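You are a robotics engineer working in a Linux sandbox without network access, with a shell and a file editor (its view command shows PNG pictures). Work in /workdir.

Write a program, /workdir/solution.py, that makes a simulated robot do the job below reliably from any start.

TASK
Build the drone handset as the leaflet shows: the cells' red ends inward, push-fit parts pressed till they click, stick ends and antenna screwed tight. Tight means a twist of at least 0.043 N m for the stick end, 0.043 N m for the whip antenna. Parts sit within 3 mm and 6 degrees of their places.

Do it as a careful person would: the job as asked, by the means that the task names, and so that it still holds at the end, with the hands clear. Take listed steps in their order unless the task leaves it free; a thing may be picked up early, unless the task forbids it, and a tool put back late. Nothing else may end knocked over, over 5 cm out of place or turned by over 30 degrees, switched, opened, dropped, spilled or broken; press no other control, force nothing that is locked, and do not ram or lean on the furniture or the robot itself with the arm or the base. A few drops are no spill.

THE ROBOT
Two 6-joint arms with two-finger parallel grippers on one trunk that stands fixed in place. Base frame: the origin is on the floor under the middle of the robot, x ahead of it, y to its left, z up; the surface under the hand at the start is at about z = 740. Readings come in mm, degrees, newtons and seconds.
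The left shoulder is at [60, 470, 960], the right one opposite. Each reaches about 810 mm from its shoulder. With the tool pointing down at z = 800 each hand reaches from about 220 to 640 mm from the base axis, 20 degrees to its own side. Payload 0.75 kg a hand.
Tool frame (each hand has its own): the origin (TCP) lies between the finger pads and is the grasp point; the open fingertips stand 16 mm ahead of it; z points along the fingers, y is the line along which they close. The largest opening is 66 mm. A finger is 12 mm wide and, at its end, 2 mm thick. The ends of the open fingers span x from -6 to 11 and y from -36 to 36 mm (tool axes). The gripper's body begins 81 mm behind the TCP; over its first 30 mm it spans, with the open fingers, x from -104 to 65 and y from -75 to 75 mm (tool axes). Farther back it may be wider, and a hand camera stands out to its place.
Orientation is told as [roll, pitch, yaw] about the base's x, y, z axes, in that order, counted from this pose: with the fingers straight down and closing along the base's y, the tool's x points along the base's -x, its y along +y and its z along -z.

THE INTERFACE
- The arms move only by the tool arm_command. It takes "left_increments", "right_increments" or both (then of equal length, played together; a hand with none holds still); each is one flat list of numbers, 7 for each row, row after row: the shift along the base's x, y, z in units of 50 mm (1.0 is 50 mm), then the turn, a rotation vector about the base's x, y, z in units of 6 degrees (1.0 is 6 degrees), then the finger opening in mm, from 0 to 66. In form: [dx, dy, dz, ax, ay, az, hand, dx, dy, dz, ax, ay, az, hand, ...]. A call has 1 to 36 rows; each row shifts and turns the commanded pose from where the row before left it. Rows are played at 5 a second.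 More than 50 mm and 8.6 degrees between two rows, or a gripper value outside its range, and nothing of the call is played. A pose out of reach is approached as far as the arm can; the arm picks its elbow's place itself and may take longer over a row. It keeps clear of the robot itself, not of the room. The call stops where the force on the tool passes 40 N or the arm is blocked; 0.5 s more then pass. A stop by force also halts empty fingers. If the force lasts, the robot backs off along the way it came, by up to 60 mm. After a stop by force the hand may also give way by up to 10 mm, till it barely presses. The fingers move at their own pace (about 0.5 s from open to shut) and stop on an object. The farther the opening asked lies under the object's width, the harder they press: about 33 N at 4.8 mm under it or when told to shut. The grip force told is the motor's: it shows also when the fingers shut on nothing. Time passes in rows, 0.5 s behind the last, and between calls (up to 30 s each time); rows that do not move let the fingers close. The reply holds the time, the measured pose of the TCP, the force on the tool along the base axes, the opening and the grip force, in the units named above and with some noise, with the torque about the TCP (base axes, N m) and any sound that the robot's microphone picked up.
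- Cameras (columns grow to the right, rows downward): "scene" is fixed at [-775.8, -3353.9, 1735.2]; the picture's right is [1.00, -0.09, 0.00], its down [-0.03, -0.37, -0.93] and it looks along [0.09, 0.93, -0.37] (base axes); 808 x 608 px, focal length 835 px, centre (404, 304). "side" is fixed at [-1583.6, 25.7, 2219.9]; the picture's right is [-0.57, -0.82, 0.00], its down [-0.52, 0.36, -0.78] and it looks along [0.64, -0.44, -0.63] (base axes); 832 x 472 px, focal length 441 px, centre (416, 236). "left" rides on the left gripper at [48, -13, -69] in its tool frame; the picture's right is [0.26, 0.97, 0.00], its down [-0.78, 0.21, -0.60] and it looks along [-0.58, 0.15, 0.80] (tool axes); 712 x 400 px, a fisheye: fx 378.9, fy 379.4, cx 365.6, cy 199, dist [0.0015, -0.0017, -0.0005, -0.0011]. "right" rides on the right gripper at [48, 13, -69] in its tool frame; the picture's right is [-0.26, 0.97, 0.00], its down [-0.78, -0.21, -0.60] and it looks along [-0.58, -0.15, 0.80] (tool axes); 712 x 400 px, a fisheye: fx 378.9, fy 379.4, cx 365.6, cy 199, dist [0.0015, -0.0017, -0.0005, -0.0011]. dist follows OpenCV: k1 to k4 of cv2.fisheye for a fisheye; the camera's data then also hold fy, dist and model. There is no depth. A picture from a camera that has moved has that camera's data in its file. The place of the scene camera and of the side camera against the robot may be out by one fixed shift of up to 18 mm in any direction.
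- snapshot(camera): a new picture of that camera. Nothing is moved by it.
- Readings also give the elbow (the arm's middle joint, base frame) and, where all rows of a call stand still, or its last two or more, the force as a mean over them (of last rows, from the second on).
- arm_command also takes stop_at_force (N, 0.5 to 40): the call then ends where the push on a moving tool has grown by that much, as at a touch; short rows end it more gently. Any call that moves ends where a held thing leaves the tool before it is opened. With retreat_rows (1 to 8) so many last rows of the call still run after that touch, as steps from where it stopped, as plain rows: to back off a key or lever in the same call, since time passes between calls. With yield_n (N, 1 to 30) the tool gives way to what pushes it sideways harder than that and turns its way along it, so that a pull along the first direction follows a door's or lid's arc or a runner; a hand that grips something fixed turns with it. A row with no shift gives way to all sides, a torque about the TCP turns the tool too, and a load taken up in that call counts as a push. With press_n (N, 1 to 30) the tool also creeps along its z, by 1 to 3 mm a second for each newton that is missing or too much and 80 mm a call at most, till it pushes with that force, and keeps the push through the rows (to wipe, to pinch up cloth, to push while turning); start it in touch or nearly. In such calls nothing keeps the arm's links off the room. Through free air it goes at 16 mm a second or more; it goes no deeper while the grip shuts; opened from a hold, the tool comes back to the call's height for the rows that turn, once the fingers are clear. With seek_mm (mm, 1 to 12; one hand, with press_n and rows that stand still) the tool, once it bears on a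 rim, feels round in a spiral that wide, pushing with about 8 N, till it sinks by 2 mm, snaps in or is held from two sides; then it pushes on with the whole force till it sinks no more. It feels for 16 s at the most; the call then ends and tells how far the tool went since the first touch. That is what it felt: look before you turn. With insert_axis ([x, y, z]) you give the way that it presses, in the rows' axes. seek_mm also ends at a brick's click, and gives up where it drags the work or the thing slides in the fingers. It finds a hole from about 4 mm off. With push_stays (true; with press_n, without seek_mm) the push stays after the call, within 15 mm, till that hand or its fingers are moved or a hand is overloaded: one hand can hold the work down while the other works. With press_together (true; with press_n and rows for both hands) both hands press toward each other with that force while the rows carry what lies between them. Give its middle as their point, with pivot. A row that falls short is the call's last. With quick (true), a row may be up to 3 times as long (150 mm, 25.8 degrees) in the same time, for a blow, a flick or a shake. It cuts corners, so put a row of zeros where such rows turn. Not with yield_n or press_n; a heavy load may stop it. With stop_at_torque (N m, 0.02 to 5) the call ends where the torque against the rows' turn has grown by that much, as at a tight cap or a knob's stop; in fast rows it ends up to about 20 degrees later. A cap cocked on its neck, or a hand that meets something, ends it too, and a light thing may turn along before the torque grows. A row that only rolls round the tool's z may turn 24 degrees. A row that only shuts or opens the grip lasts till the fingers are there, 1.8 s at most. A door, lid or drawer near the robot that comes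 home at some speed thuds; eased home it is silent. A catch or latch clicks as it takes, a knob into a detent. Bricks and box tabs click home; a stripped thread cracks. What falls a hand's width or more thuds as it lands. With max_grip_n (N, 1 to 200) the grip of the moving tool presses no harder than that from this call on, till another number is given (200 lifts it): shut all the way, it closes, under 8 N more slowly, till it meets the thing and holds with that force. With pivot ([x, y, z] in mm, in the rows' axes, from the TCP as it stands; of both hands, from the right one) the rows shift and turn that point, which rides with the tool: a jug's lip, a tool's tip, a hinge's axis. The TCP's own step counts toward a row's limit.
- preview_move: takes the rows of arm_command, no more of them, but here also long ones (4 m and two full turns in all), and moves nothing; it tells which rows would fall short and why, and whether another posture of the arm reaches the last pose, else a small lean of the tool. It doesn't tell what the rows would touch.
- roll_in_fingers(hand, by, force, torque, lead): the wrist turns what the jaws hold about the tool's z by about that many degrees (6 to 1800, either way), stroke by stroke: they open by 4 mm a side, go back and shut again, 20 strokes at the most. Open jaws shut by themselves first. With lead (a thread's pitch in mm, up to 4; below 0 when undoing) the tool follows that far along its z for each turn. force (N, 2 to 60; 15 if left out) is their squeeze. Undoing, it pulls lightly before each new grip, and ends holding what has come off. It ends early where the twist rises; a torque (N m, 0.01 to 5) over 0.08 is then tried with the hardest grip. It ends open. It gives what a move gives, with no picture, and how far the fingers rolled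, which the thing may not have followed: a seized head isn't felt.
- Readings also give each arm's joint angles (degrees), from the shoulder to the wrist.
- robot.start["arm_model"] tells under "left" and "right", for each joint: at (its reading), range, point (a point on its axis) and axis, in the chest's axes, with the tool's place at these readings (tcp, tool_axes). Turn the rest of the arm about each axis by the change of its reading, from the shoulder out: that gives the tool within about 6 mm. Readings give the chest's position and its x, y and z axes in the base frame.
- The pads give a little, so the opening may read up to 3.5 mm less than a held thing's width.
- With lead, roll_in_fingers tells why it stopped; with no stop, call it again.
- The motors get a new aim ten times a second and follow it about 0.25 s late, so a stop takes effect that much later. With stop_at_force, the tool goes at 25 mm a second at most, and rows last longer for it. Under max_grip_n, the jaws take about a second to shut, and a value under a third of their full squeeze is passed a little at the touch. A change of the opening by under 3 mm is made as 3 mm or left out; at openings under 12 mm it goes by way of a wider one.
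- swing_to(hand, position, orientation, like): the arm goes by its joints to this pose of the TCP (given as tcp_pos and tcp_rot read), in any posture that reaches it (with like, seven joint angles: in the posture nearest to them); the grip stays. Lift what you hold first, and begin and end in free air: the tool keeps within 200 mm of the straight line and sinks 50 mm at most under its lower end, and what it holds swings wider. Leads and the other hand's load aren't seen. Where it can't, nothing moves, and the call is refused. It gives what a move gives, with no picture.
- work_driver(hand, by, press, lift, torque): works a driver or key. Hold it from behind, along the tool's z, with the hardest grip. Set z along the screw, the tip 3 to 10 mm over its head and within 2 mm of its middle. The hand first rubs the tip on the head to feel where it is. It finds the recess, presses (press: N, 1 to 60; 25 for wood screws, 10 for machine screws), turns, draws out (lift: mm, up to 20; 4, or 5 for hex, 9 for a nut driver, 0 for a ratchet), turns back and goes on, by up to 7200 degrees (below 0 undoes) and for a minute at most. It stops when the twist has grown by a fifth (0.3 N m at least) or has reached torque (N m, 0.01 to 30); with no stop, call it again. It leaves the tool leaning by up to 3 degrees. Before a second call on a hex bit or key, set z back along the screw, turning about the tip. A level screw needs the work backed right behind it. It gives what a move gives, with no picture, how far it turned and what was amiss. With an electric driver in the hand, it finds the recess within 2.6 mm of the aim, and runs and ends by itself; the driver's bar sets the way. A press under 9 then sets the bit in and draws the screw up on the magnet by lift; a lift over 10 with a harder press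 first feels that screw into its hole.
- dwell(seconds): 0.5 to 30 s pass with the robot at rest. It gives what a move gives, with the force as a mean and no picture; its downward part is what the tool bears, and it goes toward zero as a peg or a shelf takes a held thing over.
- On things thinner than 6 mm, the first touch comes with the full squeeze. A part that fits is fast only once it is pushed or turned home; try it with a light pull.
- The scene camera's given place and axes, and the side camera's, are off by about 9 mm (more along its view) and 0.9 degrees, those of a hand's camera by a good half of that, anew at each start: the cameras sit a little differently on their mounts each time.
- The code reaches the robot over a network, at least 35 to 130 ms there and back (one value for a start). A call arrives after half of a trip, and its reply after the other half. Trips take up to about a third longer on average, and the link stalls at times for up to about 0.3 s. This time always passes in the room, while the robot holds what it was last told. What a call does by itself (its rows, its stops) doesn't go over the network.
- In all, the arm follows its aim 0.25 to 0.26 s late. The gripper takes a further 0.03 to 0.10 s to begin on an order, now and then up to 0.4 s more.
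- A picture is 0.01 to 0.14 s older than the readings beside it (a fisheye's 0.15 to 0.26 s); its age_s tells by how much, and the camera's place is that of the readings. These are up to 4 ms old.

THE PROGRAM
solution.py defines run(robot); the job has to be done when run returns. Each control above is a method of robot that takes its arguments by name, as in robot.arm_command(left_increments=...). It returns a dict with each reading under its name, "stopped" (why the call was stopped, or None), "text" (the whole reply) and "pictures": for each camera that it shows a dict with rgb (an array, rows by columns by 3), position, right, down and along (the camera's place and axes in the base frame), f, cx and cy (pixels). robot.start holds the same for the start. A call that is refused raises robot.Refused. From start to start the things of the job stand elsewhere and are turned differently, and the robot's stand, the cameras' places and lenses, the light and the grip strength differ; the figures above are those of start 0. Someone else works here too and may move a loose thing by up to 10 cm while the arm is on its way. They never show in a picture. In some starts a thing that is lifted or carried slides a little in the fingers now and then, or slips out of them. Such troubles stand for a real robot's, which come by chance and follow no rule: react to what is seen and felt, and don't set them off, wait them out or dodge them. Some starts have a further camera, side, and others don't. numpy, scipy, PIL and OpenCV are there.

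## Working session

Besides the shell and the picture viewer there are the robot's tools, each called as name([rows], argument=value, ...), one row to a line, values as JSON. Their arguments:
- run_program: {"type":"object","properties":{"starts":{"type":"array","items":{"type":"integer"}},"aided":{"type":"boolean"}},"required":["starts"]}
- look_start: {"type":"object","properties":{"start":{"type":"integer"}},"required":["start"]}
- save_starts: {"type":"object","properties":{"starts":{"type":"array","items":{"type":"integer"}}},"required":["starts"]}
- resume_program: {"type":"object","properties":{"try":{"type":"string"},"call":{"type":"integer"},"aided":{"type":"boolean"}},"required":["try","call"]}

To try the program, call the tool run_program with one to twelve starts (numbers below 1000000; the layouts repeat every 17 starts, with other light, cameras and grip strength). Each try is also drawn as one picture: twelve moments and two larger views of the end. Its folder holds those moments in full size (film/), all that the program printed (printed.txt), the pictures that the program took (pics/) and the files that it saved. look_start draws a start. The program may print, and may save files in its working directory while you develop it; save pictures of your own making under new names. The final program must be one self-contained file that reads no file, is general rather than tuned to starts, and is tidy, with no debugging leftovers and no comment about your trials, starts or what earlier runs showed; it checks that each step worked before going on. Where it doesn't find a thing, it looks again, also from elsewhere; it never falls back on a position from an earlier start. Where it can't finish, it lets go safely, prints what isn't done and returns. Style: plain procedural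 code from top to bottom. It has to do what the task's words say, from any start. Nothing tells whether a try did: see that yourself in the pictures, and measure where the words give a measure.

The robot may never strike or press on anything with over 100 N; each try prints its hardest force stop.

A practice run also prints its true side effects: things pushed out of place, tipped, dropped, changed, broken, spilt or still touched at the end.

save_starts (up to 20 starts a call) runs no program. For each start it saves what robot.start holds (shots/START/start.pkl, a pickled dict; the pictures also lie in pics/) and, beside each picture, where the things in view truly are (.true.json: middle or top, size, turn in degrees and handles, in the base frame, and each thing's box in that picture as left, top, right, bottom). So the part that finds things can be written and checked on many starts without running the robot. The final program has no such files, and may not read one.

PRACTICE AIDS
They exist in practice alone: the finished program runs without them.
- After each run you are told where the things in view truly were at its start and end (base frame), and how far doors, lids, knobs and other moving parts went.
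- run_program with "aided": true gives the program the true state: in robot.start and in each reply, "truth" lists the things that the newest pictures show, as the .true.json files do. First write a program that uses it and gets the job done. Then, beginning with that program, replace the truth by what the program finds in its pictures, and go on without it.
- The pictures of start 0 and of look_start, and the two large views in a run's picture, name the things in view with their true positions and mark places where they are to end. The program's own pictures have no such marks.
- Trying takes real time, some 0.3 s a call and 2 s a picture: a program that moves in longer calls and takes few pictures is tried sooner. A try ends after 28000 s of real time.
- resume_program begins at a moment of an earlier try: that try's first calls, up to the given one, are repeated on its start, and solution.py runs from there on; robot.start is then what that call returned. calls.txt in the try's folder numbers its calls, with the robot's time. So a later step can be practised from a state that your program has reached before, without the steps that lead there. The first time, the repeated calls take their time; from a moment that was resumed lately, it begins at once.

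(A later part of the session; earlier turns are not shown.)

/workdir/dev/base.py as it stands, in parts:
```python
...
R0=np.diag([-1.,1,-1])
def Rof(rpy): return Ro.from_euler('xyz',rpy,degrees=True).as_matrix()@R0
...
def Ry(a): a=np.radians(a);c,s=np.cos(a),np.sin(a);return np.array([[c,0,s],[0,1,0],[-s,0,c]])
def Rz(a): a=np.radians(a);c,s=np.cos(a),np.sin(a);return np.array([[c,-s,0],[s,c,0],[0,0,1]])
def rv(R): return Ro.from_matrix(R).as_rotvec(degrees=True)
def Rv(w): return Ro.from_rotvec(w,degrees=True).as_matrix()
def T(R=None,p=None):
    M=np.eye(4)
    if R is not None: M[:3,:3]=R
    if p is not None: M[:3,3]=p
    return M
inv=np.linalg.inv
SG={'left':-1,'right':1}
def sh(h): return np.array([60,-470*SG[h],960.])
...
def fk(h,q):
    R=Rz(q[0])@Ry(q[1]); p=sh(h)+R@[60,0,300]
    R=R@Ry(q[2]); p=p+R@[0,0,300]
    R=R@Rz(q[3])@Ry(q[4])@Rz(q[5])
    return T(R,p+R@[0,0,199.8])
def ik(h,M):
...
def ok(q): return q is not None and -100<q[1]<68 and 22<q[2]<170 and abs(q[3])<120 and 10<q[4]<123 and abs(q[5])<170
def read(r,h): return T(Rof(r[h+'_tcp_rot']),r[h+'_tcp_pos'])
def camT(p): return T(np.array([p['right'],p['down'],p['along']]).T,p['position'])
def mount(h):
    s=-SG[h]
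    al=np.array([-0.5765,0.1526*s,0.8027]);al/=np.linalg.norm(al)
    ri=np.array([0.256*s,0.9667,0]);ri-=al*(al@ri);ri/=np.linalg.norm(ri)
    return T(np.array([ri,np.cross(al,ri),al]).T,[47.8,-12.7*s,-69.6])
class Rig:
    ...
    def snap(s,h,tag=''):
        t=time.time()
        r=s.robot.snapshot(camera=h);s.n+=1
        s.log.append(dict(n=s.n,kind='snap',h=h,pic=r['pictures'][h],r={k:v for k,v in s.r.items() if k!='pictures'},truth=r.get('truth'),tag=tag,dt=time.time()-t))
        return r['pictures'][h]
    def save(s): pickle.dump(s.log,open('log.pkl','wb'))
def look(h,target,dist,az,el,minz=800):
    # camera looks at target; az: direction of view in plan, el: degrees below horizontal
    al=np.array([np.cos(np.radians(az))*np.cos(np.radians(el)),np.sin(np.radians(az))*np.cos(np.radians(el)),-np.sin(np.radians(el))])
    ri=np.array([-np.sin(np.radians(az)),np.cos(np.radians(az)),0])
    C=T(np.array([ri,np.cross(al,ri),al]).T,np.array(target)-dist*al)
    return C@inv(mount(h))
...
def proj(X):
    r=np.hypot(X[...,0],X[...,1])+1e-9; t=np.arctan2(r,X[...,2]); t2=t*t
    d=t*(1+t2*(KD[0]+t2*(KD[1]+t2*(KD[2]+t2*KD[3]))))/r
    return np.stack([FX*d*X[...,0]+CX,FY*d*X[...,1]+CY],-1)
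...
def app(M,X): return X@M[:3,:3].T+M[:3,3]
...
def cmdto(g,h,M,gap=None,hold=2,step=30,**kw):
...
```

```bash
cd /workdir; cat > /tmp/b.py <<'EOF'
import sys,glob;sys.path.insert(0,'/workdir/dev')
from base import *
from scipy.optimize import least_squares
def grav(q):
    # unit gravity torques: wrist load about j3, j4; forearm; upper arm
    R1=Rz(q[0])@Ry(q[1]);R2=R1@Ry(q[2]);R3=R2@Rz(q[3]);R4=R3@Ry(q[4]);R5=R4@Rz(q[5]);g=np.array([0,0,-1.])
    hand=R5@[0.0,0,1];ax=R1[:,1]
    t=lambda r,a:np.cross(r,g)@a
    fo=t(R2[:,2],ax);up=t(R1@[.2,0,.98],ax);ha=t(hand,ax)
    return np.array([0,up*.55+fo*.35+ha*.1,fo*.8+ha*.2,t(hand,R2[:,2]),t(hand,R3[:,1]),t(R5[:,0],R5[:,2])]),np.array([t(R5[:,0],R2[:,2]),t(R5[:,0],R3[:,1])])
for s in (5,3,8,0):
    L,W=pickle.load(open(f'dev/kin{s}.pkl','rb'))
    if s==0: W=T(Rz(-90),[480,120,740])
    for h in SG:
        D=[];qp=None
        for l in L:
            if l['h']!=h: continue
            q=ik(h,read(l['r'],h))
            if l['kind']=='move':
                sg=np.clip((q-qp)/.5,-1,1) if qp is not None else np.zeros(6);qp=q
            elif l['score']>.5: D.append((q,sg,W@inv(l['M']),grav(q)))
        if len(D)<15: continue
        def res(x,mode):
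            out=[]
            for q,sg,C,(g,g2) in D:
                dq=x[:6].copy()
                if mode>0: dq+=x[12:18]*g
                if mode>1: dq+=x[18:24]*sg
                if mode>2: dq[3:5]+=x[30:32]*np.tanh((g[3:5]+x[32]*g2)/.05)+x[33:35]*g2
                M=T(Rv(x[24:27]),x[27:30])@fk(h,q+dq)@T(Rv(x[6:9]),x[9:12])
                E=C@inv(mount(h))
                out.append(np.r_[rv(E[:3,:3]@M[:3,:3].T)/.15,(E[:3,3]-M[:3,3])/.5])
            return np.r_[np.ravel(out),x/np.r_[[2]*6,[1]*3,[5]*3,[3]*6,[1]*6,[.01]*2,.3,[.5]*2,.01,1,1,1,1,1]]
        for mode in range(4):
            o=least_squares(res,np.zeros(35),args=(mode,),loss='soft_l1');x=o.x;r=o.fun[:6*len(D)].reshape(-1,6)*np.r_[[.15]*3,[.5]*3]
            print(s,h,len(D),mode,'sd',r.std(0))
            if mode==3: print('   off',x[:6],'mount',x[6:12],'\n   sag',x[12:18],'lash',x[18:24],x[30:],x[24:30])
EOF
python3 /tmp/b.py
```

```text
5 left 37 0 sd [0.11 0.15 0.12 0.55 0.41 0.38]
5 left 37 1 sd [0.1  0.17 0.11 0.51 0.42 0.32]
5 left 37 2 sd [0.1  0.17 0.11 0.5  0.41 0.32]
5 left 37 3 sd [0.1  0.17 0.12 0.49 0.41 0.32]
   off [ 0.71  0.27  0.15 -4.11 -0.9   1.31] mount [ 0.02  0.31  0.29 -0.23  1.17  3.58] 
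   sag [ 0.   -0.17 -0.51  0.25  0.14 -0.21] lash [-0.01 -0.   -0.02 -0.01  0.   -0.01] [-0.02  0.05  0.6  -0.1  -0.12] [-0.25  0.    0.42 -0.03  0.62 -0.  ]
5 right 26 0 sd [0.08 0.09 0.06 0.34 0.28 0.56]
5 right 26 1 sd [0.08 0.09 0.05 0.33 0.28 0.56]
5 right 26 2 sd [0.07 0.09 0.05 0.31 0.26 0.59]
5 right 26 3 sd [0.07 0.09 0.05 0.31 0.26 0.59]
   off [-0.53  0.46  0.26  1.68 -0.49  0.95] mount [ 0.32 -0.15  0.22  2.02  3.14 -9.33] 
   sag [-0.   -0.05 -0.37 -0.04 -0.09  0.2 ] lash [ 0.01 -0.01 -0.03 -0.01 -0.02 -0.  ] [-0.02  0.   -0.01 -0.12 -0.12] [-0.   -0.   -0.12  0.01 -0.39 -0.  ]
3 left 48 0 sd [0.12 0.14 0.1  0.5  0.4  0.59]
3 left 48 1 sd [0.12 0.15 0.09 0.49 0.37 0.52]
3 left 48 2 sd [0.13 0.15 0.09 0.47 0.36 0.51]
3 left 48 3 sd [0.12 0.15 0.08 0.48 0.38 0.51]
   off [ 0.36  0.73 -0.33 -2.04 -0.34  3.13] mount [-0.09 -0.18  0.47 -3.72  1.37  1.33] 
   sag [ 0.   -0.4  -0.02  0.14  0.02 -0.02] lash [-0.01  0.   -0.02 -0.   -0.01 -0.01] [ 0.05  0.    0.19 -0.13 -0.02] [-0.09  0.    0.28 -0.04  0.24 -0.  ]
3 right 29 0 sd [0.12 0.09 0.08 0.32 0.3  0.55]
3 right 29 1 sd [0.12 0.09 0.07 0.3  0.31 0.48]
3 right 29 2 sd [0.12 0.09 0.07 0.3  0.3  0.47]
3 right 29 3 sd [0.12 0.09 0.06 0.26 0.31 0.47]
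   off [-0.28  0.99 -0.45  0.07  1.29  2.62] mount [-0.29 -0.03  0.43  2.29 -0.54 -6.16] 
   sag [ 0.   -0.41 -0.38  0.58 -0.08  0.28] lash [-0.01  0.    0.01 -0.01  0.    0.01] [-0.09  0.05  0.06 -0.13 -0.11] [ 0.01  0.01  0.22  0.09 -0.26 -0.  ]
8 left 28 0 sd [0.11 0.13 0.12 0.4  0.65 0.49]
8 left 28 1 sd [0.11 0.12 0.12 0.39 0.68 0.49]
8 left 28 2 sd [0.12 0.12 0.13 0.34 0.67 0.5 ]
8 left 28 3 sd [0.12 0.12 0.13 0.32 0.66 0.51]
   off [ 1.36  0.43 -0.24 -4.54  0.49 -0.27] mount [-0.32 -0.44 -0.07  4.41  5.94 -6.68] 
   sag [ 0.   -0.09 -0.37 -0.3   0.19  0.27] lash [-0.02 -0.02 -0.05 -0.01 -0.02 -0.03] [ 0.05  0.01 -0.04 -0.04 -0.11] [-0.02  0.   -0.01  0.08  3.9  -0.  ]
8 right 20 0 sd [0.06 0.09 0.08 0.33 0.22 0.63]
8 right 20 1 sd [0.07 0.09 0.08 0.32 0.23 0.53]
8 right 20 2 sd [0.07 0.09 0.08 0.32 0.22 0.49]
8 right 20 3 sd [0.06 0.08 0.07 0.31 0.21 0.49]
   off [-0.66  0.74  0.96  0.68  0.37  1.2 ] mount [ 0.12 -0.44  0.27 -0.41  1.72  1.61] 
   sag [ 0.   -0.34 -0.96 -0.45  0.41  0.15] lash [-0.   -0.03 -0.01 -0.    0.01 -0.  ] [ 0.08 -0.06  0.06 -0.24 -0.19] [-0.   -0.    0.36  0.11 -0.16 -0.  ]
0 right 27 0 sd [0.1  0.09 0.07 0.3  0.45 0.5 ]
0 right 27 1 sd [0.1  0.1  0.06 0.33 0.36 0.4 ]
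0 right 27 2 sd [0.1  0.1  0.06 0.33 0.36 0.39]
0 right 27 3 sd [0.11 0.09 0.05 0.28 0.37 0.39]
   off [-1.57  0.83 -0.76 -1.07 -0.98  2.08] mount [-0.43 -0.71  0.39 -2.83  1.46  9.84] 
   sag [-0.   -0.55  0.54  0.45  0.21  0.44] lash [ 0.01  0.   -0.01  0.01  0.03  0.01] [-0.09  0.02 -0.28 -0.34 -0.21] [ 0.01  0.01  1.83  0.17 -0.36 -0.  ]
```

```bash
cd /workdir; rm -f runs/006_start0/log.pkl.bak; df -h /workdir | tail -1; cat > solution.py <<'EOF'
import sys;sys.path.insert(0,'/workdir/dev')
from base import *
def run(robot):
    g=Rig(robot);truth=list(robot.start['truth'])
    g.c={k:T(R0,np.array(robot.start[k+'_tcp_pos'])+[0,0,3]) for k in SG}
    park={'right':T(Rof([0,0,0]),[300,-400,1000]),'left':T(Rof([0,0,0]),[300,480,1000])}
    for h in SG: cmdto(g,h,park[h])
    for h in SG:
        cmdto(g,h,T(Rof([0,-30,0]),[560,-SG[h]*330,960]))
        for gap in (66,45,25,12,0,66):
            cmdto(g,h,g.c[h],gap,hold=4);g.snap(h,f'gap{gap}')
        cmdto(g,h,park[h])
    truth+=[dict(name='front',centre=c) for c in {339:[[605,435,765]],333:[[521,451,765]]}.get(int(robot.start['left_tcp_pos'][0]),[])]
    truth+=[dict(name='antenna',centre=c) for c in {339:[[493,-224,786]]}.get(int(robot.start['left_tcp_pos'][0]),[])]
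    for h in SG:
        for t in truth:
            c=np.array(t['centre'],float)
            if (c[1]>0)!=(h=='left'): continue
            rel=c-sh(h);az0=np.degrees(np.arctan2(rel[1],rel[0]))
            d={'front':230,'antenna':190,'stick gimbal':175}.get(t['name'],140)
            for daz,el in ((-90,55),(-30,40),(0,80),(40,60),(110,60)):
                M=look(h,c,d,az0+daz,el)
                q=ik(h,M)
                if not ok(q) or q[2]<28: continue
                up=g.c[h].copy();up[2,3]=max(up[2,3],870)
                if np.linalg.norm(up[:2,3]-M[:2,3])>100:
                    V=M.copy();V[2,3]=880
                    if ok(ik(h,up)): cmdto(g,h,up,hold=0)
                    if ok(ik(h,V)): cmdto(g,h,V,hold=0)
                M[2,3]+=8
                cmdto(g,h,M);g.snap(h,t['name']);g.log[-1]['part']=t
        up=g.c[h].copy();up[2,3]=900
        if ok(ik(h,up)): cmdto(g,h,up,hold=0)
        cmdto(g,h,park[h])
    for yaw,gap in ((0,66),(-90,66),(-90,14),(-135,14),(60,14)):
        cmdto(g,'left',T(Rof([0,0,yaw]),[330,110,880]),gap)
        cmdto(g,'right',look('right',[330,110,950],300,90,12));g.snap('right','hand')
        if yaw in(0,-90):
            cmdto(g,'right',look('right',[330,110,890],215,90,12));g.snap('right','hand')
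            cmdto(g,'right',look('right',[330,110,950],300,90,12))
    g.save()
EOF
```

```text
/dev/vda        252G  2.3G   79G   3% /
```

run_program(starts=[5,3], aided=true)

```text
start 5: the program ran to its end; ended at 418 s after 232 calls; force stops 0; side effects: none; picture: runs/007_start5/film.png
truly, at the start (base frame, mm): main board middle [590.0, 298.0, 746.0], turned -3.0 degrees; round speaker middle [407.0, -189.0, 745.0], turned -96.0 degrees; round cell middle [629.0, -75.0, 749.0], turned -95.0 degrees; stick gimbal middle [398.0, 409.0, 763.0], turned -99.0 degrees; round cell middle [599.0, 76.0, 749.0], turned 87.0 degrees; stick gimbal middle [327.0, 201.0, 763.0], turned -180.0 degrees; radio module middle [393.0, -2.0, 747.0], turned 92.0 degrees; cooling fan middle [426.0, -275.0, 744.0], turned -91.0 degrees; display middle [489.0, -300.0, 750.0], turned -114.0 degrees; stick end middle [261.0, -212.0, 746.0], turned -167.0 degrees; trim knob middle [281.0, -27.0, 747.0], turned -73.0 degrees; stick end middle [573.0, 11.0, 746.0], turned 35.0 degrees; trim knob middle [316.0, -197.0, 747.0], turned -172.0 degrees; toggle switch middle [336.0, 26.0, 747.0], turned -178.0 degrees; toggle switch middle [556.0, -288.0, 747.0], turned 97.0 degrees; toggle switch middle [327.0, 71.0, 747.0], turned 151.0 degrees
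truly, at the end (base frame, mm): main board middle [590.0, 298.0, 746.0], turned -3.0 degrees; round cell middle [629.0, -75.0, 749.0], turned -95.0 degrees; stick gimbal middle [438.0, 497.0, 763.0], turned -98.0 degrees; round cell middle [599.0, 76.0, 749.0], turned 87.0 degrees; stick gimbal middle [327.0, 201.0, 763.0], turned -180.0 degrees; radio module middle [393.0, -2.0, 747.0], turned 92.0 degrees; display middle [489.0, -300.0, 750.0], turned -114.0 degrees; trim knob middle [281.0, -27.0, 747.0], turned -73.0 degrees; stick end middle [573.0, 11.0, 746.0], turned 35.0 degrees; toggle switch middle [336.0, 26.0, 747.0], turned -178.0 degrees; toggle switch middle [327.0, 71.0, 747.0], turned 151.0 degrees; toggle switch middle [307.0, -118.0, 747.0], turned -20.0 degrees; handset front shell middle [605.0, 435.0, 755.0], turned 2.0 degrees; whip antenna middle [536.0, -235.0, 752.0], turned -108.0 degrees; handset back shell middle [460.0, 120.0, 763.0], turned -90.0 degrees; cell rest middle [370.0, -60.0, 746.0], turned -90.0 degrees

start 3: the program ran to its end; ended at 356 s after 205 calls; force stops 0; side effects: none; picture: runs/007_start3/film.png
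truly, at the start (base frame, mm): main board middle [524.0, 270.0, 746.0], turned -48.0 degrees; round speaker middle [349.0, 49.0, 745.0], turned -91.0 degrees; round cell middle [380.0, -222.0, 749.0], turned 117.0 degrees; stick gimbal middle [425.0, 231.0, 763.0], turned -72.0 degrees; round cell middle [633.0, 156.0, 749.0], turned 107.0 degrees; stick gimbal middle [329.0, 276.0, 763.0], turned 9.0 degrees; radio module middle [561.0, 141.0, 747.0], turned -80.0 degrees; cooling fan middle [434.0, -203.0, 744.0], turned -134.0 degrees; display middle [269.0, -131.0, 750.0], turned -78.0 degrees; stick end middle [594.0, -33.0, 746.0], turned 147.0 degrees; trim knob middle [455.0, -312.0, 747.0], turned -44.0 degrees; stick end middle [360.0, 16.0, 746.0], turned 83.0 degrees; trim knob middle [346.0, -300.0, 747.0], turned 57.0 degrees; toggle switch middle [564.0, 86.0, 747.0], turned 44.0 degrees; toggle switch middle [680.0, -276.0, 747.0], turned -87.0 degrees; toggle switch middle [591.0, 33.0, 747.0], turned 167.0 degrees
truly, at the end (base frame, mm): main board middle [524.0, 270.0, 746.0], turned -48.0 degrees; round speaker middle [349.0, 49.0, 745.0], turned -91.0 degrees; round cell middle [380.0, -222.0, 749.0], turned 117.0 degrees; stick gimbal middle [425.0, 231.0, 763.0], turned -72.0 degrees; round cell middle [633.0, 156.0, 749.0], turned 107.0 degrees; stick gimbal middle [329.0, 276.0, 763.0], turned 9.0 degrees; radio module middle [561.0, 141.0, 747.0], turned -80.0 degrees; display middle [269.0, -131.0, 750.0], turned -78.0 degrees; stick end middle [594.0, -33.0, 746.0], turned 147.0 degrees; stick end middle [360.0, 16.0, 746.0], turned 83.0 degrees; toggle switch middle [564.0, 86.0, 747.0], turned 44.0 degrees; toggle switch middle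 [591.0, 33.0, 747.0], turned 167.0 degrees; toggle switch middle [481.0, -364.0, 747.0], turned 34.0 degrees; handset front shell middle [521.0, 451.0, 755.0], turned 78.0 degrees; whip antenna middle [495.0, -284.0, 786.0], turned -90.0 degrees; handset back shell middle [460.0, 70.0, 763.0], turned -90.0 degrees
```

```bash
cd /workdir; cat > /tmp/a.py <<'EOF'
import sys,glob;sys.path.insert(0,'/workdir/dev')
from base import *
import collections
A={s:[l for l in pickle.load(open(f'runs/007_start{s}/log.pkl','rb')) if l['kind']=='snap'] for s in (5,3)}
for s in A: print(collections.Counter((l['tag'],l['h'][0]) for l in A[s]))
g=lambda im:(255*(im[::-1,::-1,::-1]/255.)**0.6).astype(np.uint8)
H=[g(l['pic']['rgb']) for l in A[5] if l['tag']=='hand']
cv2.imwrite('v/a.png',np.vstack([np.hstack(H[i:i+2]) for i in (0,2,4)]))
EOF
python3 /tmp/a.py
```

```text
Counter({('stick gimbal', 'l'): 10, ('trim knob', 'r'): 10, ('toggle switch', 'l'): 9, ('hand', 'r'): 8, ('round speaker', 'r'): 5, ('cooling fan', 'r'): 5, ('display', 'r'): 5, ('stick end', 'r'): 5, ('antenna', 'r'): 5, ('main board', 'l'): 4, ('front', 'l'): 4, ('radio module', 'r'): 4, ('toggle switch', 'r'): 4, ('gap66', 'l'): 2, ('gap66', 'r'): 2, ('gap45', 'l'): 1, ('gap25', 'l'): 1, ('gap12', 'l'): 1, ('gap0', 'l'): 1, ('gap45', 'r'): 1, ('gap25', 'r'): 1, ('gap12', 'r'): 1, ('gap0', 'r'): 1, ('round cell', 'l'): 1})
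Counter({('stick gimbal', 'l'): 10, ('trim knob', 'r'): 10, ('hand', 'r'): 8, ('main board', 'l'): 5, ('round speaker', 'l'): 5, ('front', 'l'): 5, ('round cell', 'r'): 5, ('cooling fan', 'r'): 5, ('display', 'r'): 5, ('stick end', 'l'): 4, ('gap66', 'l'): 2, ('gap66', 'r'): 2, ('radio module', 'l'): 2, ('gap45', 'l'): 1, ('gap25', 'l'): 1, ('gap12', 'l'): 1, ('gap0', 'l'): 1, ('gap45', 'r'): 1, ('gap25', 'r'): 1, ('gap12', 'r'): 1, ('gap0', 'r'): 1, ('round cell', 'l'): 1, ('toggle switch', 'l'): 1, ('toggle switch', 'r'): 1})
```

View /workdir/v/a.png

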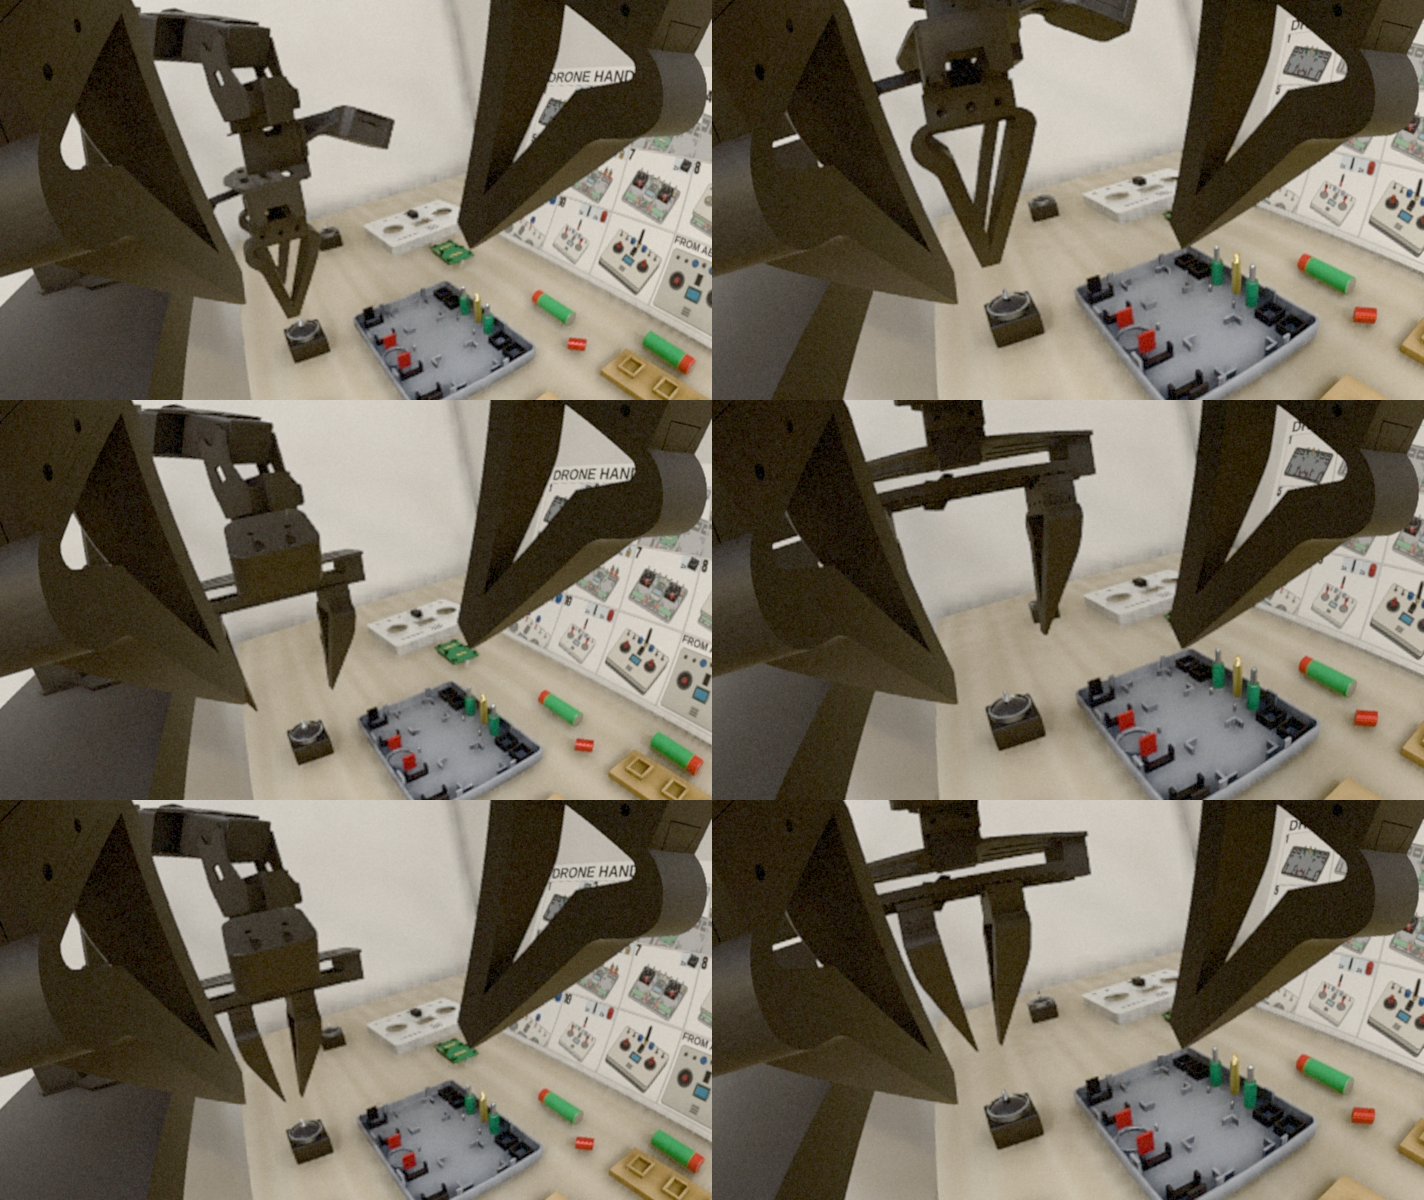

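```bash
cd /workdir; cat > dev/crops.py <<'EOF'
import sys,glob;sys.path.insert(0,'/workdir/dev')
from base import *
A={s:[l for l in pickle.load(open(f'runs/007_start{s}/log.pkl','rb')) if l['kind']=='snap'] for s in (5,3)}
def crop(l,w,s):
    im=l['pic']['rgb'];u=proj(app(inv(camT(l['pic'])),np.array(l['part']['centre'],float)))
    c=cv2.getRectSubPix(im,(w,w),(float(u[0]),float(u[1])))[::-1,::-1,::-1]
    return cv2.resize((255*(c/255.)**0.6).astype(np.uint8),(s,s),interpolation=cv2.INTER_CUBIC)
rows=[]
for spec in sys.argv[1:]:
    s,name,w,k=spec.split(':');ims=[crop(l,int(w),310) for l in A[int(s)] if name in l['tag']][int(k):int(k)+5]
    rows.append(np.hstack(ims+[np.zeros((310,310,3),np.uint8)]*(5-len(ims))))
cv2.imwrite('v/a.png',np.vstack(rows))
EOF
python3 dev/crops.py 3:board:250:0 3:display:170:0 5:radio:150:0 3:fan:130:0; cp v/a.png v/b.png;  python3 dev/crops.py 3:speaker:140:0 5:switch:190:0 3:end:110:0 5:gimbal:200:0
```

```text
(no output)
```

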